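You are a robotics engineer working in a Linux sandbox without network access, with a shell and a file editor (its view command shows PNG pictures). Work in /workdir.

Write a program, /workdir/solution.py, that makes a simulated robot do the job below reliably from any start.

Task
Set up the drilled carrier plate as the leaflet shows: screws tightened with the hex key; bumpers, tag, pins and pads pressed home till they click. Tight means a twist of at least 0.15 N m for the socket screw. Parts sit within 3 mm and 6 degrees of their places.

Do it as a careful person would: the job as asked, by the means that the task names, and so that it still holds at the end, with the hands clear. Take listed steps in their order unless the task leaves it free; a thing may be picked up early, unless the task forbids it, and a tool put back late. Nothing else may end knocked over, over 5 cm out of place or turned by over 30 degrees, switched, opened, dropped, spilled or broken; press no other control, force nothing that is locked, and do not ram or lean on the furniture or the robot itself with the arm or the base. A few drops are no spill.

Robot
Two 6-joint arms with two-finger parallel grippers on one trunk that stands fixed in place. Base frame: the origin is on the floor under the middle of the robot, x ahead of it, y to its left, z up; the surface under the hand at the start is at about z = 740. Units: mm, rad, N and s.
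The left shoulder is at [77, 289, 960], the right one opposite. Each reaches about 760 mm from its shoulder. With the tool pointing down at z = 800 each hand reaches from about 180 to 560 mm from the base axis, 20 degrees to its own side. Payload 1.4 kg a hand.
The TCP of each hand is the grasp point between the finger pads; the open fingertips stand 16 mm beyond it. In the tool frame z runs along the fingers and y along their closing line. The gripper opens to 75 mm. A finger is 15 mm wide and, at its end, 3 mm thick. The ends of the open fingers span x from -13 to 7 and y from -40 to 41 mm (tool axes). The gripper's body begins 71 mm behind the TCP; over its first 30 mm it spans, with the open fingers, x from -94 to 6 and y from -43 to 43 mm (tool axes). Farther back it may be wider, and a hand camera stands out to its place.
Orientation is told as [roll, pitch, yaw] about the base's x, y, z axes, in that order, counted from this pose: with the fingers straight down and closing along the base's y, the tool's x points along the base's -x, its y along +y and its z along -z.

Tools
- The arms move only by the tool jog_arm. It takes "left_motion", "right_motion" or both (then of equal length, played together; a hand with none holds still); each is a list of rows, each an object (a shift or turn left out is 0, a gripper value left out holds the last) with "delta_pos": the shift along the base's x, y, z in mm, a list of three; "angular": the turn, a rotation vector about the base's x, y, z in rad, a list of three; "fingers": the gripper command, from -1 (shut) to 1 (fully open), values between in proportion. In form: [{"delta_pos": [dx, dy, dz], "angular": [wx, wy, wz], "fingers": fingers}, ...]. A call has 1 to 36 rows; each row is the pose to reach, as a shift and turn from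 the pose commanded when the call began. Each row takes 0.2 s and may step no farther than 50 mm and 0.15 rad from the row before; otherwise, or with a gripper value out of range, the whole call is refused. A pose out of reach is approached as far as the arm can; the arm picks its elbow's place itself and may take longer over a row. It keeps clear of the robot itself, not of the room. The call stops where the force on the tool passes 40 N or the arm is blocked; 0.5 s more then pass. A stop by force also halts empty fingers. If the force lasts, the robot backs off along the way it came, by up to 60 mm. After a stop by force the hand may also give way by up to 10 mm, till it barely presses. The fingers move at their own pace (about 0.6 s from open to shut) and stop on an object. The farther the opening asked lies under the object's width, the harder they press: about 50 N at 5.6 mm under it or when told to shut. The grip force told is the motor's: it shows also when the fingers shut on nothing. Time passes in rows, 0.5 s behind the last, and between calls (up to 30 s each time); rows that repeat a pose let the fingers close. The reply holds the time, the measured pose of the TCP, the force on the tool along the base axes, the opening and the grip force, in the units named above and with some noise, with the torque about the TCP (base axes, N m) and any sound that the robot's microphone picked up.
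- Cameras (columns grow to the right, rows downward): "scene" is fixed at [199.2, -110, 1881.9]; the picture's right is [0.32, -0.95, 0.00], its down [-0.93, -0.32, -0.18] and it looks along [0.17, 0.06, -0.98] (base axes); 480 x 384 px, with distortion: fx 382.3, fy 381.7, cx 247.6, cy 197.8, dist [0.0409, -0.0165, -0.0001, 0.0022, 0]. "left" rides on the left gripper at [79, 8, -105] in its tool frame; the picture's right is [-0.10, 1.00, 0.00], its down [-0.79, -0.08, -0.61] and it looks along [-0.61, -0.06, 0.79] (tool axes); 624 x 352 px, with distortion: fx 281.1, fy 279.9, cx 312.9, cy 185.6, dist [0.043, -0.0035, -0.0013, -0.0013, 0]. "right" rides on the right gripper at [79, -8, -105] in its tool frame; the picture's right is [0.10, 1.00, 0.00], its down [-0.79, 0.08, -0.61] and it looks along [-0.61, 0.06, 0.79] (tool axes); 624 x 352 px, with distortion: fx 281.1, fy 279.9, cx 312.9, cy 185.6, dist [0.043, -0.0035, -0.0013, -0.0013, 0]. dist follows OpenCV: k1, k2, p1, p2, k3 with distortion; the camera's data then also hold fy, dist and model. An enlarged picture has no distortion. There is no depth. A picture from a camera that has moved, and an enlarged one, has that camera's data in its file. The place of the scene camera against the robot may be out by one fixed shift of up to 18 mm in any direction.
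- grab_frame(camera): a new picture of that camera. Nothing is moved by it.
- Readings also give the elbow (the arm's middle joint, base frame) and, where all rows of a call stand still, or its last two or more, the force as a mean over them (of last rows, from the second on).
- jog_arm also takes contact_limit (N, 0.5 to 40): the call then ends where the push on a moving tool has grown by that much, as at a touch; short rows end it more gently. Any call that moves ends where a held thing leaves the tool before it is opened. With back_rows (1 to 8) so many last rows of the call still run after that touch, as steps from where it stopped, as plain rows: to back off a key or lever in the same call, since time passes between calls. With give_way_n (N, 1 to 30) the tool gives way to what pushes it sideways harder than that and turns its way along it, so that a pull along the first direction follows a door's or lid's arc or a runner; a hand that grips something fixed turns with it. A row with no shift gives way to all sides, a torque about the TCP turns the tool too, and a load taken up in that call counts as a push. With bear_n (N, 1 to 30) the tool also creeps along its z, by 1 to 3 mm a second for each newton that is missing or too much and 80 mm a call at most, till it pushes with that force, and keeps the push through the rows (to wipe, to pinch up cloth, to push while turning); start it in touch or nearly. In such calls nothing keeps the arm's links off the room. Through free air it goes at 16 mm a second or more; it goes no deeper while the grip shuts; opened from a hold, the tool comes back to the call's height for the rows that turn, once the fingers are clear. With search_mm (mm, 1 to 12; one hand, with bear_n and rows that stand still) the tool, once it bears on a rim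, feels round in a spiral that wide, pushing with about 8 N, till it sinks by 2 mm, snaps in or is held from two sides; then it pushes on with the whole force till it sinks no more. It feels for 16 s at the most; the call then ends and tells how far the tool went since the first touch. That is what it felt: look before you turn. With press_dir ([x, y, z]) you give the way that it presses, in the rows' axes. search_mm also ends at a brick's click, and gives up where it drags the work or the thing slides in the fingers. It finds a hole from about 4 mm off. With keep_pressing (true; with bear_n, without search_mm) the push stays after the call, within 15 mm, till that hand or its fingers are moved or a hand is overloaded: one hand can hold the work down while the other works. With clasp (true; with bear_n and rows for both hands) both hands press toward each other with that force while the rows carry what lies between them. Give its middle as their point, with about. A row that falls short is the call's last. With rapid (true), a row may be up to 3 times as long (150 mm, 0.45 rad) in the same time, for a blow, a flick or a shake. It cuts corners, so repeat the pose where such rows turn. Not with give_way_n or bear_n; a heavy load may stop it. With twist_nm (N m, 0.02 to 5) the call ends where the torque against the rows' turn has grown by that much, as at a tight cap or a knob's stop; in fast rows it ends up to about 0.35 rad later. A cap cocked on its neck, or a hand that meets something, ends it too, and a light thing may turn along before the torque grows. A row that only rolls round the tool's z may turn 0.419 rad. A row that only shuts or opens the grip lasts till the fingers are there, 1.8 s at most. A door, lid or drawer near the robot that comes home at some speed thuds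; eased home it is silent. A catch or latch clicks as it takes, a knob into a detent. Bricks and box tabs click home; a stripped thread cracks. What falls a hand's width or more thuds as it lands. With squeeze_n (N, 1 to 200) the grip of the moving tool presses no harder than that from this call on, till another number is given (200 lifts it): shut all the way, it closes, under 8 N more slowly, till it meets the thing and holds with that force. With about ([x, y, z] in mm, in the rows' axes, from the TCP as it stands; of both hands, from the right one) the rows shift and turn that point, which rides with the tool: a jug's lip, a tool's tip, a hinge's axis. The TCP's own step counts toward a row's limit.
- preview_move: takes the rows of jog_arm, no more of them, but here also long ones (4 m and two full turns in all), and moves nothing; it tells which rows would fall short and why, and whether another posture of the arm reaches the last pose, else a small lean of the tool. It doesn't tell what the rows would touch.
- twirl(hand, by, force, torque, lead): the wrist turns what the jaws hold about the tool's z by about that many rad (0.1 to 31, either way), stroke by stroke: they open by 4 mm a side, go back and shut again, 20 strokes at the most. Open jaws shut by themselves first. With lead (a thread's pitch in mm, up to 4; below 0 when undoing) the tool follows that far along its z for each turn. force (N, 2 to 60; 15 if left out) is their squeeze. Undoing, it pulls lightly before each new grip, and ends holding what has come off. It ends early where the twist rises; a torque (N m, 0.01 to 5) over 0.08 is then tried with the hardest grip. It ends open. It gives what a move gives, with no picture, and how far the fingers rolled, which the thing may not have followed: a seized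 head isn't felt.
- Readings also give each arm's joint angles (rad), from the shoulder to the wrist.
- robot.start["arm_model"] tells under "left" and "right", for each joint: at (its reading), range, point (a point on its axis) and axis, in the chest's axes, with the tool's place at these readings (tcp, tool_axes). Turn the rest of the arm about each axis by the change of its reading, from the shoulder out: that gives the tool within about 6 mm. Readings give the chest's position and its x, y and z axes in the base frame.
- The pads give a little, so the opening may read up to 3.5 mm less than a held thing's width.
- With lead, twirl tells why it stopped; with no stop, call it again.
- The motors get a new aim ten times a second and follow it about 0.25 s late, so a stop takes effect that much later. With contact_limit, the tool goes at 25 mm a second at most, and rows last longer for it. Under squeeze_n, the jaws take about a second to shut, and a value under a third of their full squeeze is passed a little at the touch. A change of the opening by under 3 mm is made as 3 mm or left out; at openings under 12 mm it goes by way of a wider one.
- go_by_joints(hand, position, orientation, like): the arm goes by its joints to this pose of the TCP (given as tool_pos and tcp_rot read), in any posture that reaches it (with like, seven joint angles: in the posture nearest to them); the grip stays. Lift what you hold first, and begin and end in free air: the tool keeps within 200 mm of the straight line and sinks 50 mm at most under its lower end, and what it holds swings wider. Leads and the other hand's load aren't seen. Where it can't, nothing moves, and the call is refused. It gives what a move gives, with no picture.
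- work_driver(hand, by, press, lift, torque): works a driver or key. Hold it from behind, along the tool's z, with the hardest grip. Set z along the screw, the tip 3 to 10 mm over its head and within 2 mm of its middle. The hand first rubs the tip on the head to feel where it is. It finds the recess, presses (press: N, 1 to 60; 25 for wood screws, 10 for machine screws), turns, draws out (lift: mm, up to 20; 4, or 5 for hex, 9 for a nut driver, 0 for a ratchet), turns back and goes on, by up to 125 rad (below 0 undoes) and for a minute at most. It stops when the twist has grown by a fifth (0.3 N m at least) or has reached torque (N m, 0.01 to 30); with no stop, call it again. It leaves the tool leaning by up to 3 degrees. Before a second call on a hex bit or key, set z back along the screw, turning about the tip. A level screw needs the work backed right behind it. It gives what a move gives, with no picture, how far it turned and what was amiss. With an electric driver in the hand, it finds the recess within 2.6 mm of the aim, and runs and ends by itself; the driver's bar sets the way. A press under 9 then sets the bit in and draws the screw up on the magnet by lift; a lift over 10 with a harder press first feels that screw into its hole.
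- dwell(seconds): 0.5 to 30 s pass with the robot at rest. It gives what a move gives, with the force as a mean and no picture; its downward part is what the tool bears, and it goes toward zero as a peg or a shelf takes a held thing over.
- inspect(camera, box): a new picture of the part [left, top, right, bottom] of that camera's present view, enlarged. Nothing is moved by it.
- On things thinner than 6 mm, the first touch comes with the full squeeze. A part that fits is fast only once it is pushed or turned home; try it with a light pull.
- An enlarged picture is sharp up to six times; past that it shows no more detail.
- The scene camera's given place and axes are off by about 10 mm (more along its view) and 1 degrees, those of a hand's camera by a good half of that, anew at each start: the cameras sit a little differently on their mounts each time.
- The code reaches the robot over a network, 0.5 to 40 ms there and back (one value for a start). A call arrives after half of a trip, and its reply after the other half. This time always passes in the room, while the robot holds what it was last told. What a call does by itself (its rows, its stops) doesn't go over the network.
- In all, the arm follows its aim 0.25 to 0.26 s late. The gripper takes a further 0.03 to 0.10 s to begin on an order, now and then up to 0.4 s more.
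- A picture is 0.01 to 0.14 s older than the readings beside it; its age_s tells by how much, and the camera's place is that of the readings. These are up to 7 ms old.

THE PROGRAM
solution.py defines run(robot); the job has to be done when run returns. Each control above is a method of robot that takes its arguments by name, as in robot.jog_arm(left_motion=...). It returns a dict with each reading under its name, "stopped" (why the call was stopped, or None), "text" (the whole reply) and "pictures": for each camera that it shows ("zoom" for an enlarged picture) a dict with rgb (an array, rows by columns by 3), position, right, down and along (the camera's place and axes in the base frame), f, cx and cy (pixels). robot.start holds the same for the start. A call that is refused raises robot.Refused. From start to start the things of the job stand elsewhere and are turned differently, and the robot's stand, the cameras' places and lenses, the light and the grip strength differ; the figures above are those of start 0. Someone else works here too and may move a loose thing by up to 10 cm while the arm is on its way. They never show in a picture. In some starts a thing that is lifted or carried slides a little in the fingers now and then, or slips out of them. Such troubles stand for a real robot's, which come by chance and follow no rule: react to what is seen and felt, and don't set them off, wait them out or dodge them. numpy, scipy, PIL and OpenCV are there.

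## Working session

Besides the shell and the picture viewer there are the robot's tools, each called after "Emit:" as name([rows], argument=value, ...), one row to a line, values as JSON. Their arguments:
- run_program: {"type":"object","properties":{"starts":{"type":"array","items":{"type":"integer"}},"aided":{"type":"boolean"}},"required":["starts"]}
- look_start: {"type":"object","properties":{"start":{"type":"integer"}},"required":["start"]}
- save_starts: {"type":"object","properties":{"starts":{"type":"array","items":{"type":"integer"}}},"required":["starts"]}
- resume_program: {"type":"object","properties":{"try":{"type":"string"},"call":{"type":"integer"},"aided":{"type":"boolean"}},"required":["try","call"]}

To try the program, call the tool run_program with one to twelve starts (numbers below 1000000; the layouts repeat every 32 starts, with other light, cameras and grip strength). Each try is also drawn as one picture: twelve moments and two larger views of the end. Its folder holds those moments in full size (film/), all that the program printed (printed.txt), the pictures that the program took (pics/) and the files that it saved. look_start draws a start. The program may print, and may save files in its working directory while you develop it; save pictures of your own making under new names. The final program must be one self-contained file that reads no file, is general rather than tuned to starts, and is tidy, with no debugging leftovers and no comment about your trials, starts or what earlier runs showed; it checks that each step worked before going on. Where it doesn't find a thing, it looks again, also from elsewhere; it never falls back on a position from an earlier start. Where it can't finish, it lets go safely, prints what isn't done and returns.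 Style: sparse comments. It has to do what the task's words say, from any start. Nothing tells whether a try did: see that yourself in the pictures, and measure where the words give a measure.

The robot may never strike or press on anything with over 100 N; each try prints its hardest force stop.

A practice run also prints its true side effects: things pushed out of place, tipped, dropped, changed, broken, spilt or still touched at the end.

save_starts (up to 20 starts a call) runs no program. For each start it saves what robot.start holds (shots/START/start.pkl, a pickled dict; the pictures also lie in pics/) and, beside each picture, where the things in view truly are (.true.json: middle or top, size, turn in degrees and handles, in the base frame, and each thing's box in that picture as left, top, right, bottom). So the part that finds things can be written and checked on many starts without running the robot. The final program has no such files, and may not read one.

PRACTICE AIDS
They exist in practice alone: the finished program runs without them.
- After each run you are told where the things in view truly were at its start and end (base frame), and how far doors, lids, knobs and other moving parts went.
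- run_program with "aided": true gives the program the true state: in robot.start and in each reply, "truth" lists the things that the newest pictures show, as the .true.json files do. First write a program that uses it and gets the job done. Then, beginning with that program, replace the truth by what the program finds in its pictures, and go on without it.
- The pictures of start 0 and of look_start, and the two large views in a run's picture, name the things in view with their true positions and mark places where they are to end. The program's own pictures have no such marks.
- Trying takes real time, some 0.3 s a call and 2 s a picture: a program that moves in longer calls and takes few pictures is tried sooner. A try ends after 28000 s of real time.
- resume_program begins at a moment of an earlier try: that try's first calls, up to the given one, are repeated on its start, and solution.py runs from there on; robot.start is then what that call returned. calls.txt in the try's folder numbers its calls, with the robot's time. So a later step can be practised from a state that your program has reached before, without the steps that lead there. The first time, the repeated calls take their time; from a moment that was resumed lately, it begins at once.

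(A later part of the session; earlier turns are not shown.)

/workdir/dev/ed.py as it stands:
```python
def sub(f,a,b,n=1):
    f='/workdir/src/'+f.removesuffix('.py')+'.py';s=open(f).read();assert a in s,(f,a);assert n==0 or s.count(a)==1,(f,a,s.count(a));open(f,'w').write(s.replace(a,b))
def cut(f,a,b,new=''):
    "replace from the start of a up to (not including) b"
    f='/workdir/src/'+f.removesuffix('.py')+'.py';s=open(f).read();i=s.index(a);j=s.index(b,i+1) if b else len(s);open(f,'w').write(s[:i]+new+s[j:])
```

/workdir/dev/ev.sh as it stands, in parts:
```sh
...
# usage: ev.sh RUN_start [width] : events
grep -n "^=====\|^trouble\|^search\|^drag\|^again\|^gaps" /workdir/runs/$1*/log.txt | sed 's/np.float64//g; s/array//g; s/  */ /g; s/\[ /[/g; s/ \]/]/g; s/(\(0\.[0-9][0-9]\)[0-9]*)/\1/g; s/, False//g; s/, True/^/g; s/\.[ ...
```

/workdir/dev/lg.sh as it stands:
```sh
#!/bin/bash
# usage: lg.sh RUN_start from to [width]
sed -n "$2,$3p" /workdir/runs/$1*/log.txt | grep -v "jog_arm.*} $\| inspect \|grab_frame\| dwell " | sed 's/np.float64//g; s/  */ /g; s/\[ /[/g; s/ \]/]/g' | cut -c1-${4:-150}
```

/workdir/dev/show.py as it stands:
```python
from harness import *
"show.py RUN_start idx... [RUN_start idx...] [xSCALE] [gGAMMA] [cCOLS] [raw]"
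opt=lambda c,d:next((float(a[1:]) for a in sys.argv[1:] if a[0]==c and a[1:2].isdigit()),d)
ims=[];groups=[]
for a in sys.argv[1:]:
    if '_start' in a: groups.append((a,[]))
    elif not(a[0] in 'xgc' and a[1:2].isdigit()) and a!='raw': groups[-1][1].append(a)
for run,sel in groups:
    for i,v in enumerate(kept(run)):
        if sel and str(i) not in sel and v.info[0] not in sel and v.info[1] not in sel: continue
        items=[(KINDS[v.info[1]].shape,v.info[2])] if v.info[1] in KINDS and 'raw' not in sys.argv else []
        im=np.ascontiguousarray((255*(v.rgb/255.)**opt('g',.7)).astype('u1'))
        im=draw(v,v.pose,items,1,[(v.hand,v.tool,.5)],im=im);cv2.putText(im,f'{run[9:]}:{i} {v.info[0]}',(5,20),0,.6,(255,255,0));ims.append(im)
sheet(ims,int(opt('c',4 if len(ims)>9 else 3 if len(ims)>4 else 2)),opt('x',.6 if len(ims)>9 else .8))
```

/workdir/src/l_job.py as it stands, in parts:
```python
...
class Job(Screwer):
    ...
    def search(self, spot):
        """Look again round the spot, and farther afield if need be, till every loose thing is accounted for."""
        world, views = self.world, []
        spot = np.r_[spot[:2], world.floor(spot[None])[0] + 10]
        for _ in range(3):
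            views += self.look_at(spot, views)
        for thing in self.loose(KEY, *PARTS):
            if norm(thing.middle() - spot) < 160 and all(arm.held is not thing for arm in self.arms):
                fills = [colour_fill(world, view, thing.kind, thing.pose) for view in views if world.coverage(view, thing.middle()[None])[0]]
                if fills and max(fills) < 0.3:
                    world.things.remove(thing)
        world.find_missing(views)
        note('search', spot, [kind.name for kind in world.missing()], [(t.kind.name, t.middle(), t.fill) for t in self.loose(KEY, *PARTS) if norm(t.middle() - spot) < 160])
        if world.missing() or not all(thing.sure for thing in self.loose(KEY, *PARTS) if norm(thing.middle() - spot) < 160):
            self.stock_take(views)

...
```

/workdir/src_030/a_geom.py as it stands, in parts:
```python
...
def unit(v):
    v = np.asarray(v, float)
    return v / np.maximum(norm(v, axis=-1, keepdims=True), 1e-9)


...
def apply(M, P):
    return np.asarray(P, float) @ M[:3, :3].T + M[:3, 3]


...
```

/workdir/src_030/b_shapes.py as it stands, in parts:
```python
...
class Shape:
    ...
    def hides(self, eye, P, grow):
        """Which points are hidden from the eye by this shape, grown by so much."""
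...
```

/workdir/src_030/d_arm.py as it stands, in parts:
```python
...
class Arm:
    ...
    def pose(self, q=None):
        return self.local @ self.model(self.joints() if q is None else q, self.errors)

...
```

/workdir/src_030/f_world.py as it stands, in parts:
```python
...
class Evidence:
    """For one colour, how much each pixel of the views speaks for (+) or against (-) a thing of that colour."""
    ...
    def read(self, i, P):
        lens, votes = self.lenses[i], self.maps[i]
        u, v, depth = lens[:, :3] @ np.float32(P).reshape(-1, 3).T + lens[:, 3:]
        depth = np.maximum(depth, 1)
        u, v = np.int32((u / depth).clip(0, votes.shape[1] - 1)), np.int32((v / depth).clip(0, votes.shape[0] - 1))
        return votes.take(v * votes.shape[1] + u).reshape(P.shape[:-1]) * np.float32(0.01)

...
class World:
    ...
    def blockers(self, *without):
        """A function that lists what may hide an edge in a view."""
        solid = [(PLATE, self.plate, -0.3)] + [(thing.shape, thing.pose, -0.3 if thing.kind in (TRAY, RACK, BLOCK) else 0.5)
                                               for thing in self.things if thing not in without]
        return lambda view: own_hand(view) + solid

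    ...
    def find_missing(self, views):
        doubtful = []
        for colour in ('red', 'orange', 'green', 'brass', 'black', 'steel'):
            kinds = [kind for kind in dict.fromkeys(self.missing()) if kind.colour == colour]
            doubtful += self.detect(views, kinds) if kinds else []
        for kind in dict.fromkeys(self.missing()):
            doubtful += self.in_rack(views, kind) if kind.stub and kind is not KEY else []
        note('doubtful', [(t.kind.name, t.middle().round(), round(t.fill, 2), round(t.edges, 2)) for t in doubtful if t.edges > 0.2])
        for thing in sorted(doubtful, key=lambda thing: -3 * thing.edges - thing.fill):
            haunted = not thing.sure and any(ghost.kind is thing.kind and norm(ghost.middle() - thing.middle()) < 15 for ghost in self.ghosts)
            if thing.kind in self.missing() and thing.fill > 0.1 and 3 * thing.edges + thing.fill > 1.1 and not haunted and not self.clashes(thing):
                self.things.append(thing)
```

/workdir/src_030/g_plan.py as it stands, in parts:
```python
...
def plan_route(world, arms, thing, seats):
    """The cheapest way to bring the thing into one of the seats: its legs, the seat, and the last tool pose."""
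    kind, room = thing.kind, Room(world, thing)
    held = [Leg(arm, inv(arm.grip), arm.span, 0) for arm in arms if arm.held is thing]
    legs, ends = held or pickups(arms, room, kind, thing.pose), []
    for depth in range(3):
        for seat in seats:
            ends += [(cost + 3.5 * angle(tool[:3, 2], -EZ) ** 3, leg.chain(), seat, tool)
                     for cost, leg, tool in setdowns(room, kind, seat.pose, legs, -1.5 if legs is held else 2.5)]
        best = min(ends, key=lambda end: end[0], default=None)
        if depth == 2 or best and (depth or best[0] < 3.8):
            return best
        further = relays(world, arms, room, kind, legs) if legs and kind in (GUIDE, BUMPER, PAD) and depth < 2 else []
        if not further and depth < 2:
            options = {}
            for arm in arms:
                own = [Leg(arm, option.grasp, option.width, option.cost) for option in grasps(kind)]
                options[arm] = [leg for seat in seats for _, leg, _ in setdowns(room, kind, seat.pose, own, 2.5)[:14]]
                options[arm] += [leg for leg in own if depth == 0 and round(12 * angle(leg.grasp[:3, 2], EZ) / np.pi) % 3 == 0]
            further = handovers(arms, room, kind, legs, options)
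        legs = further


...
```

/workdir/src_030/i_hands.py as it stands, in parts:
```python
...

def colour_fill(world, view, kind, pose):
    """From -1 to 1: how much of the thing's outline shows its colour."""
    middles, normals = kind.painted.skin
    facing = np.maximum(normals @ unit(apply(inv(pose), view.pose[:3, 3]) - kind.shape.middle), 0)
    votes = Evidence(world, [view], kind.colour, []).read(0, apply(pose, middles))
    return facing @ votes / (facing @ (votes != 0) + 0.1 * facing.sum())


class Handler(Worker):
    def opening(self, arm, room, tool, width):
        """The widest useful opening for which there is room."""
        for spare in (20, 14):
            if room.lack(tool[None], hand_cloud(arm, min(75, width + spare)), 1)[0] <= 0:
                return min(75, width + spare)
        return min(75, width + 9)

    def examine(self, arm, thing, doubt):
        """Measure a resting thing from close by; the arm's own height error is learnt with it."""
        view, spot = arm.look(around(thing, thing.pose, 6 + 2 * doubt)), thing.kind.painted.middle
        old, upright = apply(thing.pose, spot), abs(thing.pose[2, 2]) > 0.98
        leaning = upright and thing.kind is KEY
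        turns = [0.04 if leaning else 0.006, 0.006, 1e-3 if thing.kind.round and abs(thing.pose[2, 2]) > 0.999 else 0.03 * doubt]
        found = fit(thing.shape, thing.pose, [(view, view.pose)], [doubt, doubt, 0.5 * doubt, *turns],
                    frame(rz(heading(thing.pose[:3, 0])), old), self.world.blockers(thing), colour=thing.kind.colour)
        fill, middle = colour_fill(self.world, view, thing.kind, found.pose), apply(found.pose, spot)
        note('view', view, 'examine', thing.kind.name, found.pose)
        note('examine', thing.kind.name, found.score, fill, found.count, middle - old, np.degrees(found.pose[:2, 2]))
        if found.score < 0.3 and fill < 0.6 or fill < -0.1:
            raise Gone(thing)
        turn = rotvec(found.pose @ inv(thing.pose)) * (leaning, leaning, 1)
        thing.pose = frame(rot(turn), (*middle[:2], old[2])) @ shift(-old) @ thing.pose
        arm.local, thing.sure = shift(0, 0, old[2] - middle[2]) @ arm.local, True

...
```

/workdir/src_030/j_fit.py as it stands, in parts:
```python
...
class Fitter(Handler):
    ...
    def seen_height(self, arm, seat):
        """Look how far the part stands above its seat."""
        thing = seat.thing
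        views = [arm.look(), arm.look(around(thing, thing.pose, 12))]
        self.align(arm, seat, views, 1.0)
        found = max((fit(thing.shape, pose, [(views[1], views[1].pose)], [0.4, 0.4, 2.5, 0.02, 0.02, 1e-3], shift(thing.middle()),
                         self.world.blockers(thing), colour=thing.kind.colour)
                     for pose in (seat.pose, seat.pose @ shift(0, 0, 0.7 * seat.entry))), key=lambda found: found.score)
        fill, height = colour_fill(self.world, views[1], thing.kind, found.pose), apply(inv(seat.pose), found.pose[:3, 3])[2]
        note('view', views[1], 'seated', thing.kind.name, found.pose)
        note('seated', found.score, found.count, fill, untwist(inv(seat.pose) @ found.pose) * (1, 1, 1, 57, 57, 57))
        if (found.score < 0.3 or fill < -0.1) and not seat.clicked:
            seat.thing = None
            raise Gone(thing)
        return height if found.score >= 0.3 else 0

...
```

```bash
cd /workdir/dev; bash lg.sh 030_start152 251 345 150; grep -n "thud" ../runs/030_start152/log.txt | cut -c1-160 | awk 'NR<8 || NR%8==0'
```

```text
===== left screw [('left', False, 13, 28)] lean 55.0 7.11 t 274.3
[v24 examine]
examine screw 0.53 0.77 88 [3.22 1.45 -0.04] [7.63 56.35]
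[v25 examine]
examine screw 0.52 0.74 88 [0.19 0.19 0.01] [7.5 56.37]
miss [0.74 0.25 -0.48 0.26 0.46 -0.19]
closed 11.8 13 53.2 [-0.81 0.06 0.48 0.06 -0.37 0.08]
slid 0.56 69 0.59 69
held screw 0.56 69 [-0.95 0.19 0.04 -0.25 0.14 0.32]
[v26 held]
slid 0.51 54 0.46 85
held screw 0.51 54 [0.02 0.11 0.77 0. -1.88 -0.02]
[v27 held]
plate 0.63 973 [0.08 1.01 0.31 0.11 -0.32 0.17]
[v28 wide]
slid 0.47 58 0.6 59
held screw 0.6 59 [-2.44 -0.4 3.98 -0.02 -5.49 0.12]
[v29 held]
plate 0.6 972 [-0.17 -1.13 -0.46 -0.04 -0. -0.12]
[v30 wide]
hover [7.56 0.37 20.75] [0. 0. 0.]
settled [-0.7 0.19 19.71]
touch [1.67 -0.64 17.69]
push 2 [1.32 -0.65 17.93] [-0.31 0.23] F [-0.2 0.3 2.4] 11.5
push 4 [1.41 -1.19 18.1] [-0.41 0.35] F [-1.2 0.1 5.] 11.5
push 7 [1.68 -2.09 18.41] [-0.32 0.59] F [1.2 0. 8.2] 11.5
held screw 0.58 56 [-0.36 -0.08 -0.16 0.02 -0.39 0.01]
[v31 held]
plate 0.62 1014 [0.87 -1.51 0.78 -0.05 0.01 -0.06]
[v32 wide]
seen 1.26 -0.73 17.8
push 0 [4.32 -0.05 20.67] [-0.98 0.15] F [0.2 -0.5 -0.8] 11.5
held screw 0.6 68 [-0.11 -0.01 -0.04 -0.01 0.06 0.02]
[v33 held]
plate 0.65 1040 [-0.6 2.2 -0.59 0.19 0.05 0.31]
[v34 wide]
hover [0.16 -2.53 21.33] [0. 0. 0.]
settled [0.25 0.31 21.05]
touch [2.95 -0.4 18.32]
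push 2 [3.17 -0.64 18.47] [-0.78 0.28] F [1.7 -0.2 3.1] 11.5
push 4 [2.97 -1.41 18.5] [-0.33 0.35] F [0.9 -0.3 2.7] 11.5
push 7 [3.03 -1.74 18.81] [-0.25 0.48] F [0.2 0. 5.2] 11.5
held screw 0.62 59 [0.11 -0.03 0.06 -0.02 0.51 0.04]
[v35 held]
plate 0.61 1001 [0.61 -2.04 1.07 -0.29 -0.07 -0.24]
[v36 wide]
seen 2.04 0.22 17.63
push 0 [0.81 0.79 16.69] [-0.19 -0.27] F [-1.9 1. -0.2] 11.5
held screw 0.6 63 [-0. -0.02 -0.11 -0. 0.81 0.01]
[v37 held]
plate 0.63 1037 [-0.53 1.16 -1.17 0.24 0.07 0.21]
954:heard: thud
956:501 jog_arm 891.0 w3.9 c77 {'left_motion': 24} heard: thud | stopped in row 4 (left hand): the held thing left the tool; the commanded pose is now the measu
1030:547 jog_arm 968.0 w5.4 c82 {'left_motion': 1, 'squeeze_n': 200} heard: thud
1233:turn 18.1 [-0.01 -1.42  3.68] [ 0.26 -0.41  4.  ] [-0.01 -0.04  0.  ] [ 0.3 -0.3  2.2] heard: thudheard: thud
1235:turn 8.36 [-0.33 -1.26  3.79] [-0.01 -1.13  3.68] [-0.02 -0.03  0.  ] [ 1.9 -1.5  2.3] heard: thudheard: thud
1237:turn -1.38 [-2.03 -0.95  3.85] [-0.27 -1.01  3.79] [-0.01 -0.08  0.02] [ 1.6 -0.3  2.4] heard: thudheard: thud
1239:turn -11.12 [-3.14 -0.44  3.76] [-1.62 -0.76  3.85] [-0.01  0.01  0.02] [ 1.1 -0.9  2.3] heard: thudheard: thud
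1241:turn -20.86 [-4.06 -0.12  3.8 ] [-2.51 -0.35  3.76] [-0.02 -0.09  0.02] [-0.9 -1.1  2.5] heard: thudheard: thud
1325:turn -10.53 [-4.72  0.89  3.57] [-2.87  0.21  3.88] [ 0.02 -0.05  0.02] [0.3 0.1 2.6] heard: thudheard: thud
1394:turn -12.13 [ 0.39  0.42 14.13] [-3.99 -0.09  6.99] [-0.03 -0.01  0.02] [ 0.3 -1.  -1.3] heard: thudheard: thud
1538:turn 19.35 [-0.36  1.14  0.96] [-0.18 -0.07  4.  ] [ 0.02 -0.05  0.02] [ 0.5 -1.4  2.4] heard: thudheard: thud
1554:turn -97.89 [0.69 3.04 0.71] [0.24 2.88 0.55] [-0.16  0.    0.14] [-2.1  0.3  2.2] heard: thudheard: thud
1606:turn 7.69 [ 0.34  0.86 -1.18] [ 0.27  0.75 -1.14] [0.09 0.16 0.37] [ 2.  -1.6  3.6] heard: thudheard: thud
```

```bash
cd /workdir/dev; sed -n 925,1066p ../runs/030_start152/log.txt | grep -v " inspect \|grab_frame" | sed 's/np.float64//g; s/  */ /g; s/\[ /[/g; s/ \]/]/g' | cut -c1-170
```

```text
miss [-1.33 -0.81 -0.49 0.08 -0.11 0.05]
497 jog_arm 885.1 w2.7 c76 {'left_motion': 1, 'squeeze_n': 200} 
closed 71.2 72 53.0 [0.51 0.87 0.53 -0.13 -0.03 -0.02]
498 jog_arm 886.8 w3.3 c76 {'left_motion': 6} 
held hex key 0.81 69 [2.48 -0. -3.34 -0.32 -0.02 0.2]
[v103 held]
500 jog_arm 888.6 w3.4 c77 {'left_motion': 5} 
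tighten [69.28 -95.]
STOPTEXT t: 891.0
left_tool_pos: [645.8, 384.5, 928.2]
left_tcp_rot: [0.038, -0.74, -0.351]
left_wrist_force: [-5.6, -2.0, -1.3]
left_torque: [0.01, -0.05, -0.02]
left_grip_width: 0.0
left_finger_force: 36.9
left_joint angles: [-0.206, 0.867, 0.0, 0.915, 0.684, 1.243, -0.424]
left_elbow: [277.1, 344.9, 1131.0]
right_tool_pos: [305.6, -459.1, 1002.0]
right_tcp_rot: [0.01, -0.134, -0.653]
right_wrist_force: [-0.1, 0.2, -0.4]
right_torque: [0.02, 0.01, 0.03]
right_grip_width: 27.3
right_finger_force: 0.1
right_joint angles: [-0.586, 0.124, 0.0, 1.592, 1.292, 1.569, 0.066]
right_elbow: [103.9, -329.0, 1222.3]
left joints allow a turn about the tool's z of: [1.571, -2.443]
chest position: [0.1, -0.1, 960.2]
chest axes: [[1.0, 0.0, 0.0], [0.0, 1.0, 0.0], [0.0, 0.0, 1.0]]
heard: thud
stopped in row 4 (left hand): the held thing left the tool; the commanded pose is now the measured one
501 jog_arm 891.0 w3.9 c77 {'left_motion': 24} heard: thud | stopped in row 4 (left hand): the held thing left the tool; the commanded pose is now the measured one
trouble stopped in row 4 (left hand): the held thing left the tool; the commanded pose is now the measured one
502 dwell 892.3 w1.4 c77 {'seconds': 0.7} 
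503 jog_arm 893.2 w1.1 c77 {'left_motion': 1, 'squeeze_n': 200} 
504 jog_arm 897.3 w4.7 c77 {'left_motion': 17} 
505 jog_arm 900.8 w3.7 c77 {'left_motion': 13} 
507 jog_arm 903.7 w2.8 c78 {'left_motion': 10} 
509 jog_arm 906.0 w2.7 c78 {'left_motion': 7} 
doubtful []
search [649.1 372.12 789.] [] [('black post', array([663.05, 258.01, 775.99]), (0.7330976216789303)), ('hex key', array([532.09, 409.61, 746.98]), (0.8767415654615195))]
===== the key block hex key [('left', False, 72, 19), ('right', True, 6, 83), ('left', True, 16, 56)] lean 74.99 23.56 t 906.0
511 jog_arm 911.6 w5.7 c79 {'left_motion': 18} 
[v104 examine]
examine hex key 0.51 0.21 62 [-2.84 -0.65 0.92] [57.14 -1.38]
513 jog_arm 913.3 w1.8 c80 {'left_motion': 5} 
[v105 examine]
examine hex key 0.69 -0.1 64 [1.95 -0.21 1.06] [57.14 -1.28]
515 jog_arm 914.4 w1.2 c80 {'left_motion': 2} 
516 jog_arm 915.3 w1.3 c80 {'left_motion': 2} 
517 jog_arm 916.9 w1.9 c80 {'left_motion': 5} 
518 jog_arm 917.8 w1.2 c80 {'left_motion': 2} 
519 jog_arm 918.8 w1.8 c80 {'left_motion': 2} 
520 jog_arm 919.8 w1.7 c80 {'left_motion': 2} 
521 jog_arm 920.7 w1.5 c80 {'left_motion': 2} 
miss [1.09 -0.84 0.86 0.17 0.15 0.17]
522 jog_arm 922.1 w2.6 c80 {'left_motion': 1, 'squeeze_n': 200} 
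closed 71.2 72 52.3 [-0.5 1.01 -0.26 -0.24 -0.04 -0.2]
523 jog_arm 923.9 w2.9 c80 {'left_motion': 6} 
slid 0.35 89 0.68 57
held hex key 0.68 57 [-3.85 -0. -3.62 -0.14 -0.02 0.19]
[v106 held]
525 jog_arm 930.6 w11.1 c80 {'left_motion': 28} 
slid 0.4 86 0.33 90
held hex key 0.4 86 [1.04 -0. 0.52 0.21 -0. -0.24]
[v107 held]
527 jog_arm 935.5 w8.2 c80 {'right_motion': 20} 
[v108 offered]
offered 0.32 326 [2.25 2.49 -1.12] apart 21.81
529 jog_arm 937.4 w3.1 c81 {'right_motion': 6} 
[v109 offered]
offered 0.31 320 [0.28 0.87 -0.27] apart 5.76
531 jog_arm 939.1 w2.8 c81 {'right_motion': 5} 
532 jog_arm 940.0 w1.9 c81 {'right_motion': 2} 
533 jog_arm 941.0 w1.6 c81 {'right_motion': 2} 
534 jog_arm 942.0 w1.8 c81 {'right_motion': 2} 
535 jog_arm 942.9 w1.6 c81 {'right_motion': 2} 
miss [-0.61 0.14 -0.12 -0.1 -0.24 -0.27]
[v110 meeting]
537 jog_arm 943.9 w1.6 c81 {'right_motion': 1, 'squeeze_n': 200} 
closed 0.0 6 36.3 [1.14 -0.9 0.03 0.29 0.29 0.27]
538 jog_arm 944.9 w1.7 c81 {'right_motion': 1, 'squeeze_n': 200} 
539 jog_arm 946.9 w3.1 c81 {'right_motion': 7} 
540 jog_arm 951.6 w8.2 c81 {'right_motion': 20} 
trouble the other hand missed the hex key
541 dwell 952.8 w2.0 c81 {'seconds': 0.7} 
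542 jog_arm 958.5 w9.3 c81 {'left_motion': 25} 
trouble the key block cannot be reached with this hold
543 dwell 959.9 w2.4 c81 {'seconds': 0.7} 
544 jog_arm 965.0 w9.1 c82 {'left_motion': 21} 
slid 0.35 86 0.49 86
held hex key 0.49 86 [1.37 -0.04 5.8 0.06 0.01 -0.13]
[v111 held]
546 jog_arm 967.3 w6.0 c82 {'left_motion': 7} 
547 jog_arm 968.0 w5.4 c82 {'left_motion': 1, 'squeeze_n': 200} heard: thud
548 jog_arm 969.9 w2.3 c82 {'left_motion': 6} 
===== the key block hex key [('right', False, 6, 34), ('left', True, 72, 35)] lean 45.05 12.43 t 969.9
549 jog_arm 975.0 w5.9 c83 {'left_motion': 18} 
550 jog_arm 979.8 w5.3 c83 {'right_motion': 21} 
[v112 examine]
examine hex key 0.32 0.04 347 [3.54 -0.3 1.55] [57.17 -0.25]
552 jog_arm 981.0 w1.3 c83 {'right_motion': 2} 
[v113 examine]
examine hex key 0.33 -0.02 342 [-2.46 -0.01 -0.3] [57.16 -0.33]
554 jog_arm 982.9 w2.7 c83 {'right_motion': 6} 
555 jog_arm 983.9 w1.2 c83 {'right_motion': 2} 
556 jog_arm 984.8 w1.2 c83 {'right_motion': 2} 
557 jog_arm 985.8 w4.1 c83 {'right_motion': 2} 
558 jog_arm 986.7 w4.1 c83 {'right_motion': 2} 
miss [-2.86 1.36 -1.87 0. -0.09 0.2]
559 jog_arm 987.7 w4.2 c83 {'right_motion': 1, 'squeeze_n': 200} 
closed 4.6 6 52.8 [2.85 -1.48 1.86 -0. 0.09 -0.2]
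560 jog_arm 989.4 w6.8 c83 {'right_motion': 6} 
slid 0.23 75 0.44 76
held hex key 0.44 76 [12.2 0.85 3.16 -0.55 -6.9 -0.72]
[v114 held]
562 jog_arm 994.0 w7.6 c84 {'right_motion': 15} 
slid 0.58 78 0.62 78
held hex key 0.58 78 [1.03 -0.93 -4.49 0.72 2.99 0.41]
[v115 held]
564 jog_arm 996.6 w4.2 c85 {'right_motion': 9} 
565 jog_arm 997.6 w1.3 c85 {'right_motion': 1, 'squeeze_n': 200} 
566 jog_arm 999.5 w2.0 c85 {'right_motion': 6} 
===== the key block hex key [('right', False, 6, 19), ('left', True, 72, 35)] lean 45.05 12.56 t 999.5
567 jog_arm 1002.3 w3.0 c86 {'right_motion': 7} 
[v116 examine]
```

```bash
cd /workdir/dev; export OMP_NUM_THREADS=1 OPENBLAS_NUM_THREADS=1; python show.py 030_start152 105 106 107 108 110 111 112 114 115 c3 x0.6; grep -n "KEY = \|KEY_TIP = \|KEY_LENGTH" -A3 ../src/b_shapes.py | head -40; grep -n "class Kind" -A24 ../src/b_shapes.py
```

```text
281:    return shape.add_rounded((8, 36, 11), 4, (KEY_LENGTH - 11) * EZ)
282-
283-
284-class Kind:
--
299:KEY_LENGTH = 102.0
300-LEAFLET = Kind('leaflet', 'pale', 1, Shape().add_block([(x, y, z) for y in (-212, 212) for x, z in ((-90, 0), (90, 0), (48, 258))], 8), round=False)
301-TRAY = Kind('tray', 'pale', 1, Shape().add_block(box(-70.7, 70.7, -120.5, 120.5, 0, 9), 5), round=False)
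302-RACK = Kind('rack', 'blue', 1, make_rack(), round=False)
--
304:KEY = Kind('hex key', 'red', 1, add_handle(make_shaft(KEY_LENGTH - 22)), (0, 86), 35, round=False, weight=0.5, lies=(86,))
305:KEY.painted, KEY_TIP = add_handle(Shape()), make_shaft(12)
306-GUIDE = Kind('end guide', 'orange', 2, make_guide(), (0, 90, 180), round=False, weight=0.4)
307-SCREW = Kind('screw', 'black', 2, make_part([(3.2, 0), (3.9, 0.8), (3.9, 25), (6.5, 25), (6.5, 32.6), (6.1, 33)], (33, 3.8, 0.5, 0)),
308-             (83, 0, 180), 13, lies=(83, 180))
284:class Kind:
285-    """A sort of thing. It may be found at the tilts in rests and laid down at those in lies; stub is how deep it can stand in a hole."""
286-
287-    def __init__(self, name, colour, count, shape, rests=(0,), stub=0, round=True, weight=0.1, lies=()):
288-        self.name, self.colour, self.count, self.shape, self.painted = name, colour, count, shape, shape
289-        self.rests, self.stub, self.round, self.weight = np.radians(rests), stub, round, weight
290-        self.lies, self.corners = np.radians(lies or rests), np.vstack(shape.hulls)
291-        self.height = self.corners[:, 2].max()
292-
293-    @functools.cached_property
294-    def cloud(self):
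295-        return self.shape.surface(8)
296-
297-
298-RACK_HOLES = [(x, y, r) for x, r in ((-52.3, 4.5), (0, 7), (52.3, 6.8)) for y in (-54.2, 0, 54.2)]
299-KEY_LENGTH = 102.0
300-LEAFLET = Kind('leaflet', 'pale', 1, Shape().add_block([(x, y, z) for y in (-212, 212) for x, z in ((-90, 0), (90, 0), (48, 258))], 8), round=False)
301-TRAY = Kind('tray', 'pale', 1, Shape().add_block(box(-70.7, 70.7, -120.5, 120.5, 0, 9), 5), round=False)
302-RACK = Kind('rack', 'blue', 1, make_rack(), round=False)
303-BLOCK = Kind('key block', 'black', 1, make_block(), round=False)
304-KEY = Kind('hex key', 'red', 1, add_handle(make_shaft(KEY_LENGTH - 22)), (0, 86), 35, round=False, weight=0.5, lies=(86,))
305-KEY.painted, KEY_TIP = add_handle(Shape()), make_shaft(12)
306-GUIDE = Kind('end guide', 'orange', 2, make_guide(), (0, 90, 180), round=False, weight=0.4)
307-SCREW = Kind('screw', 'black', 2, make_part([(3.2, 0), (3.9, 0.8), (3.9, 25), (6.5, 25), (6.5, 32.6), (6.1, 33)], (33, 3.8, 0.5, 0)),
308-             (83, 0, 180), 13, lies=(83, 180))
```

View /workdir/v/a.png

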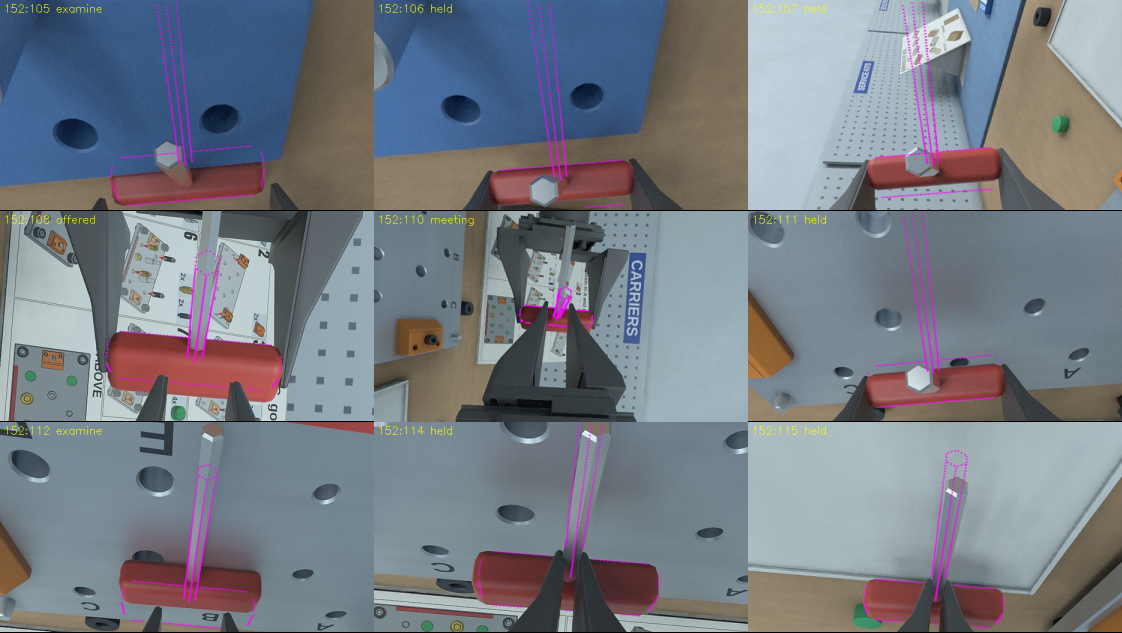

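```bash
cd /workdir; sed -n 1,27p src/f_world.py; sed -n 156,198p src/f_world.py; grep -n "^def fit" -A75 src/c_vision.py; cat dev/near.py
```

```text
# ---------------------------------------------------------------- finding the things

class Thing:
    def __init__(self, kind, pose, fill=1.0, edges=1.0):
        self.kind, self.pose, self.shape = kind, pose, kind.shape
        self.home, self.fill, self.edges = False, fill, edges
        self.sure = edges > 0.38 and fill > 0.3 and 2 * edges + fill > 1.42

    def middle(self):
        return apply(self.pose, self.shape.middle)


def placed(kind, x):
    """Rotations and origins for rows of x: the middle's place, the yaw and the tilt."""
    R = Rotation.from_euler('ZY', x[:, 3:]).as_matrix()
    return R, x[:, :3] - R @ kind.shape.middle


def pose_of(kind, x):
    R, origin = placed(kind, x[None])
    return frame(R[0], origin[0])


class Guess:
    def __init__(self, kind, chosen, gain, area, x):
        self.kind, self.chosen, self.gain, self.area, self.x, self.pose = kind, chosen, gain, area, x, pose_of(kind, x)
    def find_fixture(self, views, kind):
        evidence, spots = Evidence(self, views, kind.colour, self.things), self.grid(22).reshape(-1, 3)
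        z = TABLE + kind.height / 2
        spots = spots[np.argsort(-evidence.mean(spots * (1, 1, 0) + (0, 0, min(z, TABLE + 30))))[:len(spots) // 5]]
        x = np.c_[spots[:, :2], np.tile((z, heading(self.plate[:3, 0]), 0), (len(spots), 1))]
        x = x[np.argmax(evidence.rate(kind, x, range(0, len(views), 2))[0])]
        gain, area, x = evidence.search(kind, x, (15, 15, 0, 0.25, 0), range(len(views)), 8)
        if gain < 0.35 * area or area < 2000:
            return []
        chosen = [views[i] for i in evidence.near(x[:3] * (1, 1, 0) + (-70 * (kind is LEAFLET), 0, TABLE), 8)]
        rough = max((self.refine(kind, pose_of(kind, x) @ shift(back, 0, 0), chosen, 12 if back else 5)
                     for back in ((20, 40, 60) if kind is LEAFLET else (0,))), key=lambda found: found.score)
        return [Thing(kind, self.refine(kind, rough.pose, chosen, 2).pose)]

    def guesses(self, evidence, kind, seed):
        """The ways in which such a thing may rest near the seed, by the colours."""
        chosen, options = evidence.near(seed), []
        floors = np.unique(self.floor(seed + box(-9, 9, -9, 9, 0, 0)))
        for tilt in kind.rests:
            lift = -((kind.corners - kind.shape.middle) @ ry(tilt)[2]).min()
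            for z in floors if tilt or not kind.stub or not self.over_hole(kind, seed) else [floors.max() - kind.stub]:
                turn = 0 if kind.round and np.sin(tilt) < 0.01 else 2
                reach = 6 + 0.3 * kind.height * np.sin(tilt)
                found = evidence.search(kind, np.r_[seed[:2], z + lift, 0, tilt], (reach, reach, 0, turn, 0), chosen, 4, 30 + 50 * turn)
                for flip in np.arange(0, 6, np.pi / (2 if kind is GUIDE else 1))[:4 if turn else 1] if found[0] > 0.05 * found[1] else ():
                    options.append(Guess(kind, chosen, *evidence.search(kind, found[2] + (0, 0, 0, flip, 0), (3, 3, 0, 0.1 * turn, 0), chosen, 4, 30)))
        best = max(options, key=lambda guess: guess.gain, default=None)
        if best and kind.stub > 12 and kind is not KEY and best.gain < 0.7 * best.area:
            options.append(Guess(kind, chosen, *evidence.search(kind, np.r_[best.x[:4], 0.9], (8, 8, 6, 2, 0.5), chosen, 9, 150)))
        return options

    def judge(self, evidence, guesses):
        """The guess whose edges and colours fit best."""
        top = max([guess.gain for guess in guesses], default=0)
        rivals = sorted((guess for guess in guesses if guess.gain > max(0.62 * top, 0.2 * guess.area)), key=lambda guess: -guess.gain)[:6]
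        for guess in rivals:
            usual = guess.x[4] in guess.kind.rests
            found = self.refine(guess.kind, guess.pose, [evidence.views[i] for i in guess.chosen[:4]], 2.5, not usual)
            sunk = 0 if usual else TABLE - apply(found.pose, guess.kind.corners)[:, 2].min()
            guess.pose, guess.edges = shift(0, 0, max(sunk, 0)) @ found.pose, found.score
            guess.worth = (0.1 + found.score) * np.sqrt(guess.gain) * (1 if guess.x[4] == guess.kind.rests[0] else 0.93 if usual else 0.85)
        return max(rivals, key=lambda guess: guess.worth, default=None)

149:def fit(shape, M, shots, sigma, pivot=None, blockers=(), search=True, colour=None):
150-    """Fit the pose M to the shots, a list of (view, camera pose); sigma is its doubt as a twist in the pivot frame."""
151-    pivot = M if pivot is None else pivot
152-    prior = np.diag(np.square(sigma)) if np.ndim(sigma) == 1 else sigma
153-    firm = np.linalg.inv(prior)
154-    rng = np.random.default_rng(0)
155-    x, spread = np.zeros(6), prior
156-    for stage in range(0 if search else 1, 3):
157-        now = pivot @ twist(x) @ inv(pivot) @ M
158-        found = [find_edges(rows, now, view, C, pivot @ shift(x[:3]), spread, colour) for view, C in shots
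159-                 for rows in [visible_edges(shape, now, view, C, blockers(view) if blockers else ())] if len(rows) > 3]
160-        if not found:
161-            return Fit(M, prior, 0.0, 0)
162-        J, where, strength, weight, blur = (np.concatenate(a) for a in zip(*found))
163-        dx = np.zeros(6)
164-        if stage == 0:
165-            k = rng.permutation(len(J))[:260]
166-            for _ in range(6):
167-                tries = dx + rng.standard_normal((200, 6)) @ np.linalg.cholesky(spread).T
168-                tries[0] = dx
169-                width = np.hypot(blur[k], 0.3 * np.sqrt(((J[k] @ spread) * J[k]).sum(1)))
170-                miss = ((tries @ J[k].T)[:, :, None] - where[k]).astype(np.float32) / width[:, None].astype(np.float32)
171-                gain = (np.maximum(1 - miss * miss / 5, 0) ** 2 * strength[k].astype(np.float32)).max(2) @ weight[k]
172-                cost = 0.5 * ((tries @ firm) * tries).sum(1) - 60 * gain / max(weight[k].sum(), 40)
173-                elite = tries[np.argsort(cost)[:16]]
174-                dx = elite[:6].mean(0)
175-                spread = 0.8 * np.cov(elite.T) + 0.1 * spread
176-        for widen in (2.5, 1.8, 1.3, 1, 1) if stage < 2 else (1.3, 1, 1):
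177-            miss = where - (J @ dx)[:, None]
178-            like = strength * np.exp(-0.5 * (miss / (1.6 * widen * blur[:, None])) ** 2)
179-            pick = like.argmax(1)[:, None]
180-            miss, like = np.take_along_axis(miss, pick, 1)[:, 0], np.take_along_axis(like, pick, 1)[:, 0]
181-            w = 0.3 * weight * like / blur ** 2
182-            cov = np.linalg.inv((J.T * w) @ J + firm)
183-            dx = dx + cov @ ((J.T * w) @ miss - firm @ (x + dx))
184-        x = np.r_[x[:3] + dx[:3], rotvec(rot(dx[3:]) @ rot(x[3:]))]
185-        spread = 4 * cov
186-    return Fit(pivot @ twist(x) @ inv(pivot) @ M, cov, float(like @ weight / weight.sum()), len(J))
187-
"near.py RUN x y z [t0 t1] : crops of the program's wide pictures round a point"
import sys,glob,json,re,numpy as np,cv2
run=glob.glob('/workdir/runs/'+sys.argv[1]+'*')[0];P=np.array(sys.argv[2:5],float);n0,n1=(int(a) for a in sys.argv[5:7]) if len(sys.argv)>5 else (0,9999)
out=[]
for f in sorted(glob.glob(run+'/pics/*.json'),key=lambda f:int(f.split('/')[-1].split('_')[0])):
    n=int(f.split('/')[-1].split('_')[0])
    if not n0<=n<=n1 or 'scene' in f or 'zoom' in f: continue
    j=json.load(open(f));d=P-j['position'];c=np.array([d@j['right'],d@j['down'],d@j['along']])
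    if c[2]<50 or c[2]>420: continue
    u,v=j['f']*c[0]/c[2]+j['cx'],j['f']*c[1]/c[2]+j['cy']
    if 40<u<584 and 30<v<300:
        im=cv2.imread(f[:-4]+'png');r=int(60*j['f']/c[2])
        im=cv2.resize(cv2.getRectSubPix(im,(2*r,2*r),(u,v)),(300,300),interpolation=cv2.INTER_CUBIC)
        im=np.uint8(255*(im/255.)**.7);cv2.putText(im,str(n),(3,16),0,.5,(0,255,255));out.append(im)
if len(out)>8: out=[out[i] for i in np.linspace(0,len(out)-1,8).astype(int)]
while len(out)%4: out.append(out[0]*0)
cv2.imwrite('/workdir/v/a.png',np.vstack([np.hstack(out[i:i+4]) for i in range(0,len(out),4)]))
```

```bash
cd /workdir; ls runs/030_start152/pics | grep -v zoom | grep json | tr '\n' ' ' | cut -c1-1500; echo; cat runs/030_start152/pics/$(ls runs/030_start152/pics | grep -v zoom | grep json | sed -n 60p); echo; ls dev/ck ck 2>/dev/null | grep "^152\|^148\|^139" | tr '\n' ' '; grep -n "^class View" -A32 src/c_vision.py; cat dev/harness.py
```

```text
000_left.json 000_right.json 000_scene.json 005_left.json 009_left.json 011_left.json 014_left.json 016_left.json 018_left.json 021_left.json 023_left.json 025_left.json 028_left.json 030_left.json 032_left.json 035_left.json 038_left.json 040_left.json 043_left.json 047_right.json 051_right.json 053_right.json 056_right.json 058_right.json 060_right.json 063_right.json 065_right.json 067_right.json 070_right.json 072_right.json 074_right.json 077_right.json 079_right.json 082_right.json 084_right.json 089_left.json 091_left.json 094_left.json 098_right.json 1004_left.json 1014_left.json 102_left.json 1048_left.json 1051_left.json 1060_left.json 1067_left.json 1074_left.json 1081_left.json 1096_left.json 1099_left.json 1114_left.json 1139_right.json 1147_right.json 1150_right.json 1164_right.json 1180_left.json 1183_left.json 1195_left.json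 1210_left.json 1213_left.json 1223_left.json 1230_left.json 1239_left.json 1246_left.json 1258_left.json 1272_left.json 1275_left.json 1286_left.json 1304_left.json 1306_left.json 1308_left.json 1322_left.json 1325_left.json 132_left.json 1336_left.json 1350_right.json 1353_right.json 135_left.json 1365_right.json 1382_left.json 1385_left.json 1397_left.json 1412_left.json 1415_left.json 1428_left.json 1436_right.json 1438_right.json 1440_right.json 1454_right.json 1457_right.json 1471_right.json 147_left.json 177_left.json 180_left.json 193_left.json 209_left.json 212_left.json 221_left.json 227_left.json 235_left.json 240_left.json 250_l

{"position": [369.0, 239.6, 900.3], "right": [0.6161, 0.7861, 0.0503], "down": [0.4958, -0.4365, 0.7508], "along": [0.6121, -0.4376, -0.6587], "f": 281.1, "cx": 312.9, "cy": 185.6, "fy": 279.9, "dist": [0.043, -0.0035, -0.0013, -0.0013, 0], "model": "radial", "age_s": 0.019}
139_1414.3.pkl 139_1453.6.pkl 139_1489.1.pkl 139_1536.1.pkl 139_1591.1.pkl 139_1790.6.pkl 139_180.8.pkl 139_1827.3.pkl 139_1891.6.pkl 139_1924.3.pkl 139_1969.5.pkl 139_2000.2.pkl 139_2034.0.pkl 139_2073.5.pkl 139_2171.4.pkl 139_2208.2.pkl 139_2270.2.pkl 139_244.4.pkl 139_306.0.pkl 139_376.4.pkl 139_433.6.pkl 148_159.6.pkl 148_1870.5.pkl 148_1920.5.pkl 148_1956.7.pkl 148_1992.4.pkl 148_2063.0.pkl 148_2104.6.pkl 148_2167.0.pkl 148_2255.9.pkl 148_2299.9.pkl 148_278.8.pkl 148_351.8.pkl 148_407.6.pkl 148_486.6.pkl 152_1363.8.pkl 152_1396.7.pkl 152_1434.8.pkl 152_1474.2.pkl 152_154.2.pkl 152_1540.2.pkl 152_1624.6.pkl 152_1662.4.pkl 152_1732.7.pkl 152_1770.1.pkl 152_1837.5.pkl 152_1868.4.pkl 152_1931.0.pkl 152_1969.4.pkl 152_2009.6.pkl 152_2044.9.pkl 152_2106.0.pkl 152_211.8.pkl 152_274.3.pkl 152_482.0.pkl 152_524.9.pkl 45:class View:
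46-    """One picture, freed of distortion; camera axes are right, down, along."""
47-
48-    def __init__(self, pic):
49-        self.rgb = np.ascontiguousarray(pic['rgb'])
50-        self.size = np.array(self.rgb.shape[1::-1])
51-        K = np.array([[pic['f'], 0, pic['cx'] - 0.5], [0, pic.get('fy', pic['f']), pic['cy'] - 0.5], [0, 0, 1]])
52-        self.lens = K, np.array(pic.get('dist', np.zeros(5)), float)
53-        if self.lens[1].any():
54-            K = cv2.getOptimalNewCameraMatrix(*self.lens, self.size, 0)[0]
55-            where = cv2.initUndistortRectifyMap(*self.lens, None, K, self.size, cv2.CV_32FC2)
56-            self.rgb = cv2.remap(self.rgb, *where, cv2.INTER_CUBIC, borderMode=cv2.BORDER_REPLICATE)
57-        self.f, self.c = np.diag(K)[:2], K[:2, 2]
58-        self.told = frame(Rotation.from_matrix(np.c_[pic['right'], pic['down'], pic['along']]).as_matrix(), pic['position'])
59-
60-    @functools.lru_cache(7)
61-    def blurred(self, step):
62-        return cv2.GaussianBlur(self.rgb.astype(np.float32), (0, 0), 0.6 * step)
63-
64-    @functools.cached_property
65-    def tones(self):
66-        return tones(self.blurred(1), self.arm.wood)
67-
68-    def project(self, P):
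69-        return P[..., :2] / np.maximum(P[..., 2:], 1) * self.f + self.c
70-
71-    def rays(self, uv):
72-        x = (np.asarray(uv, float) - self.c) / self.f
73-        return np.concatenate([x, np.ones_like(x[..., :1])], -1)
74-
75-    def on_level(self, uv, z):
76-        d = self.rays(uv) @ self.pose[:3, :3].T
77-        return self.pose[:3, 3] + d * ((z - self.pose[2, 3]) / np.minimum(d[..., 2], -0.05))[..., None]
import lib,io
from lib import *
KINDS={k.name:k for k in (LEAFLET,TRAY,RACK,BLOCK,KEY,*PARTS,Kind('plate','steel',1,PLATE))}
class P(pickle.Pickler):
    def persistent_id(s,o):
        if isinstance(o,Kind) and o.name in KINDS: return ('k',o.name)
        if isinstance(o,Shape):
            for k in KINDS.values():
                if o is k.shape: return ('s',k.name)
        if isinstance(o,Spy): return ('r','')
class U(pickle.Unpickler):
    def persistent_load(s,i): return KINDS[i[1]] if i[0]=='k' else KINDS[i[1]].shape if i[0]=='s' else s.robot
class Abort(BaseException): pass
LIMIT=[1e9]
class Spy:
    def __init__(s,robot): s.robot,s.start,s.Refused,s.n,s.log=robot,robot.start,robot.Refused,0,open('log.txt','w');NOTEFILE[0]=s.log;s.t=0
    def __getattr__(s,name):
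        def f(**a):
            if s.t>LIMIT[0]: raise Abort()
            t0=time.time();r=getattr(s.robot,name)(**a);s.n+=1;s.t=r.get('t',s.t)
            extra=r['text'] if name not in('jog_arm','inspect','grab_frame') or r.get('stopped') or any(w in r['text'].lower() for w in('click','thud','crack','heard','sound','short')) else ''
            extra=' | '.join(l for l in extra.split('\n') if not l.startswith(('left_','right_','chest','t:')) and 'joints allow a turn' not in l)
            if r.get('stopped'): print('STOPTEXT',r['text'],file=s.log)
            print(s.n,name,r.get('t'),f'w{time.time()-t0:.1f} c{time.process_time():.0f}',{k:(len(v) if 'motion' in k else v) for k,v in a.items()},extra[:400],file=s.log,flush=True);return r
        return f
def startno(): return int(os.getcwd().split('start')[-1].split('_')[0])
def checkpoint(job,tag=''):
    spy=job.link.robot;os.makedirs('/workdir/dev/ck',exist_ok=True)
    job.link.reply={k:v for k,v in job.link.reply.items() if k not in('pictures','truth')}
    with open(f"/workdir/dev/ck/{startno()}_{job.link.reply['t']:.1f}.pkl",'wb') as f: P(f).dump((job,spy.n))
    print(f"CK {tag} call {spy.n} t {job.link.reply['t']:.1f} cpu {time.process_time():.0f}",file=spy.log,flush=True)
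def load_ck(path,robot=None):
    with open(path,'rb') as f: u=U(f);u.robot=robot;o=u.load()
    return o
def restore(robot):
    spy=Spy(robot)
    if robot.start['t']==0: return None,spy
    c=min(glob.glob(f'/workdir/dev/ck/{startno()}_*.pkl'),key=lambda p:(round(abs(float(p.split('_')[-1][:-4])-robot.start['t']),1),-os.path.getmtime(p)))
    job,spy.n=load_ck(c,spy);[a.__dict__.setdefault(k,np.zeros(6)) for a in job.arms for k in ('drift','side')];print('resumed',os.path.basename(c),'at',robot.start['t']);job.link.reply=robot.start if 'left_tool_pos' in robot.start else job.link.reply
    return job,spy
def keep(views,name):
    pickle.dump([{k:v for k,v in w.__dict__.items() if k not in('arm','hand','tones')}|dict(name=w.arm.name,eye=w.arm.eye,wood=w.arm.wood,width=2*w.hand.hulls[0][0,1]) for w in views],open(name,'wb'))
def kept(name):
    out=[]
    def stream(p):
        with open(p,'rb') as f:
            while f.peek(1): yield pickle.load(f)
    for d in pickle.load(open(name,'rb')) if name.endswith('.pkl') else stream(glob.glob(f'/workdir/runs/{name}*/views.pk')[0]):
        v=View.__new__(View);v.__dict__.update(d);v.hand=make_hand(d['width']);v.arm=type('A',(),dict(wood=d['wood'],name=d['name'],eye=d['eye']));out.append(v)
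    return out
def check_world(W,n):
    G=inv(gauge(W.plate));msg=[]
    for t in truth(n):
        k=TRUE[t['name']];c=[(norm(apply(G,x.middle())-t['centre']),i,x) for i,x in enumerate(W.all(k))]
        if not c or min(c)[0]>8: msg.append(f"MISS {k.name} {t['centre']} {min(c)[0] if c else 0:.0f}");continue
        e,_,x=min(c);tilt=np.degrees(angle(x.pose[:3,2],EZ))
        if abs(tilt-t['tilt'])>9: msg.append(f"tilt {k.name} {tilt:.0f}/{t['tilt']}")
        elif k is GUIDE and abs(wrap(heading((G@x.pose)[:3,0])-np.radians(t['yaw'])))>.15: msg.append(f"yaw {np.degrees(heading((G@x.pose)[:3,0])):.0f}/{t['yaw']}")
    return msg+[f'count {k.name} {len(W.all(k))}' for k in (LEAFLET,TRAY,RACK,BLOCK,KEY,*PARTS) if len(W.all(k))!=k.count]
```

```bash
cd /workdir/dev; export OMP_NUM_THREADS=1 OPENBLAS_NUM_THREADS=1; cat ed.py; cat > e200.py <<'EOF'
from ed import *
# 1 colour fill
cut('i_hands','def colour_fill(','class Handler(Worker):','''def colour_fill(world, view, thing, pose):
    """From -1 to 1: how much of the thing's outline, where nothing hides it, shows its colour. Upright steel mirrors the bench."""
    kind, eye = thing.kind, view.pose[:3, 3]
    if kind.colour == 'steel' and pose[2, 2] > 0.9:
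        return 0.3
    middles, normals = kind.painted.skin
    facing, points = np.maximum(normals @ unit(apply(inv(pose), eye) - kind.shape.middle), 0), apply(pose, middles)
    votes = Evidence(world, [view], kind.colour, []).read(0, points)
    for shape, M, grow in world.blockers(thing)(view):
        votes[shape.hides(apply(inv(M), eye), apply(inv(M), points), grow)] = 0
    return facing @ votes / (facing @ (votes != 0) + 0.1 * facing.sum())


''')
sub('i_hands','colour_fill(self.world, view, thing.kind, found.pose)','colour_fill(self.world, view, thing, found.pose)')
sub('j_fit','colour_fill(self.world, views[1], thing.kind, found.pose)','colour_fill(self.world, views[1], thing, found.pose)')
sub('l_job','colour_fill(world, view, thing.kind, thing.pose)','colour_fill(world, view, thing, thing.pose)')
# 2 routes
sub('g_plan','''        if depth == 2 or best and (depth or best[0] < 3.8):
            return best
''','''        if depth == 2 or best and best[0] < (12 if depth else 3.8):
            return None if held and best and best[0] > 15.5 else best
''')
# 7 ghosts, laying the key
sub('f_world','haunted = not thing.sure and any(','haunted = not thing.sure and thing.kind is not KEY and any(')
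EOF
python e200.py; grep -n "colour_fill" *.py | head; bash lg.sh 030_start129 1 5000 200 | grep -n "trouble" | head -20; grep -n "^trouble" ../runs/030_start129/log.txt
```

```text
def sub(f,a,b,n=1):
    f='/workdir/src/'+f.removesuffix('.py')+'.py';s=open(f).read();assert a in s,(f,a);assert n==0 or s.count(a)==1,(f,a,s.count(a));open(f,'w').write(s.replace(a,b))
def cut(f,a,b,new=''):
    "replace from the start of a up to (not including) b"
    f='/workdir/src/'+f.removesuffix('.py')+'.py';s=open(f).read();i=s.index(a);j=s.index(b,i+1) if b else len(s);open(f,'w').write(s[:i]+new+s[j:])
e1.py:71:        fill, middle = colour_fill(self.world, view, thing.kind, found.pose), apply(found.pose, spot)
e200.py:3:cut('i_hands','def colour_fill(','class Handler(Worker):','''def colour_fill(world, view, thing, pose):
e200.py:17:sub('i_hands','colour_fill(self.world, view, thing.kind, found.pose)','colour_fill(self.world, view, thing, found.pose)')
e200.py:18:sub('j_fit','colour_fill(self.world, views[1], thing.kind, found.pose)','colour_fill(self.world, views[1], thing, found.pose)')
e200.py:19:sub('l_job','colour_fill(world, view, thing.kind, thing.pose)','colour_fill(world, view, thing, thing.pose)')
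mock.py:70:G['fit']=mfit;G['colour_fill']=lambda *a:1.;G['find_plate']=lambda views:None
622:trouble the hex key does not find the hole in its block
907:trouble a straight move leaves the reach of the arm
912:trouble a straight move leaves the reach of the arm
998:trouble the bumper is not where it was
1245:trouble the thin pin does not go in at thin
1253:trouble the thin pin is not where it was
1272:trouble no thin pin can be brought to its place
1273:trouble no thin pin can be brought to its place
1274:trouble no thin pin can be brought to its place
1591:trouble the black post does not go in at C
1212:trouble the hex key does not find the hole in its block
1764:trouble a straight move leaves the reach of the arm
1773:trouble a straight move leaves the reach of the arm
1930:trouble the bumper is not where it was
2340:trouble the thin pin does not go in at thin
2357:trouble the thin pin is not where it was
2428:trouble no thin pin can be brought to its place
2431:trouble no thin pin can be brought to its place
2433:trouble no thin pin can be brought to its place
3031:trouble the black post does not go in at C
```

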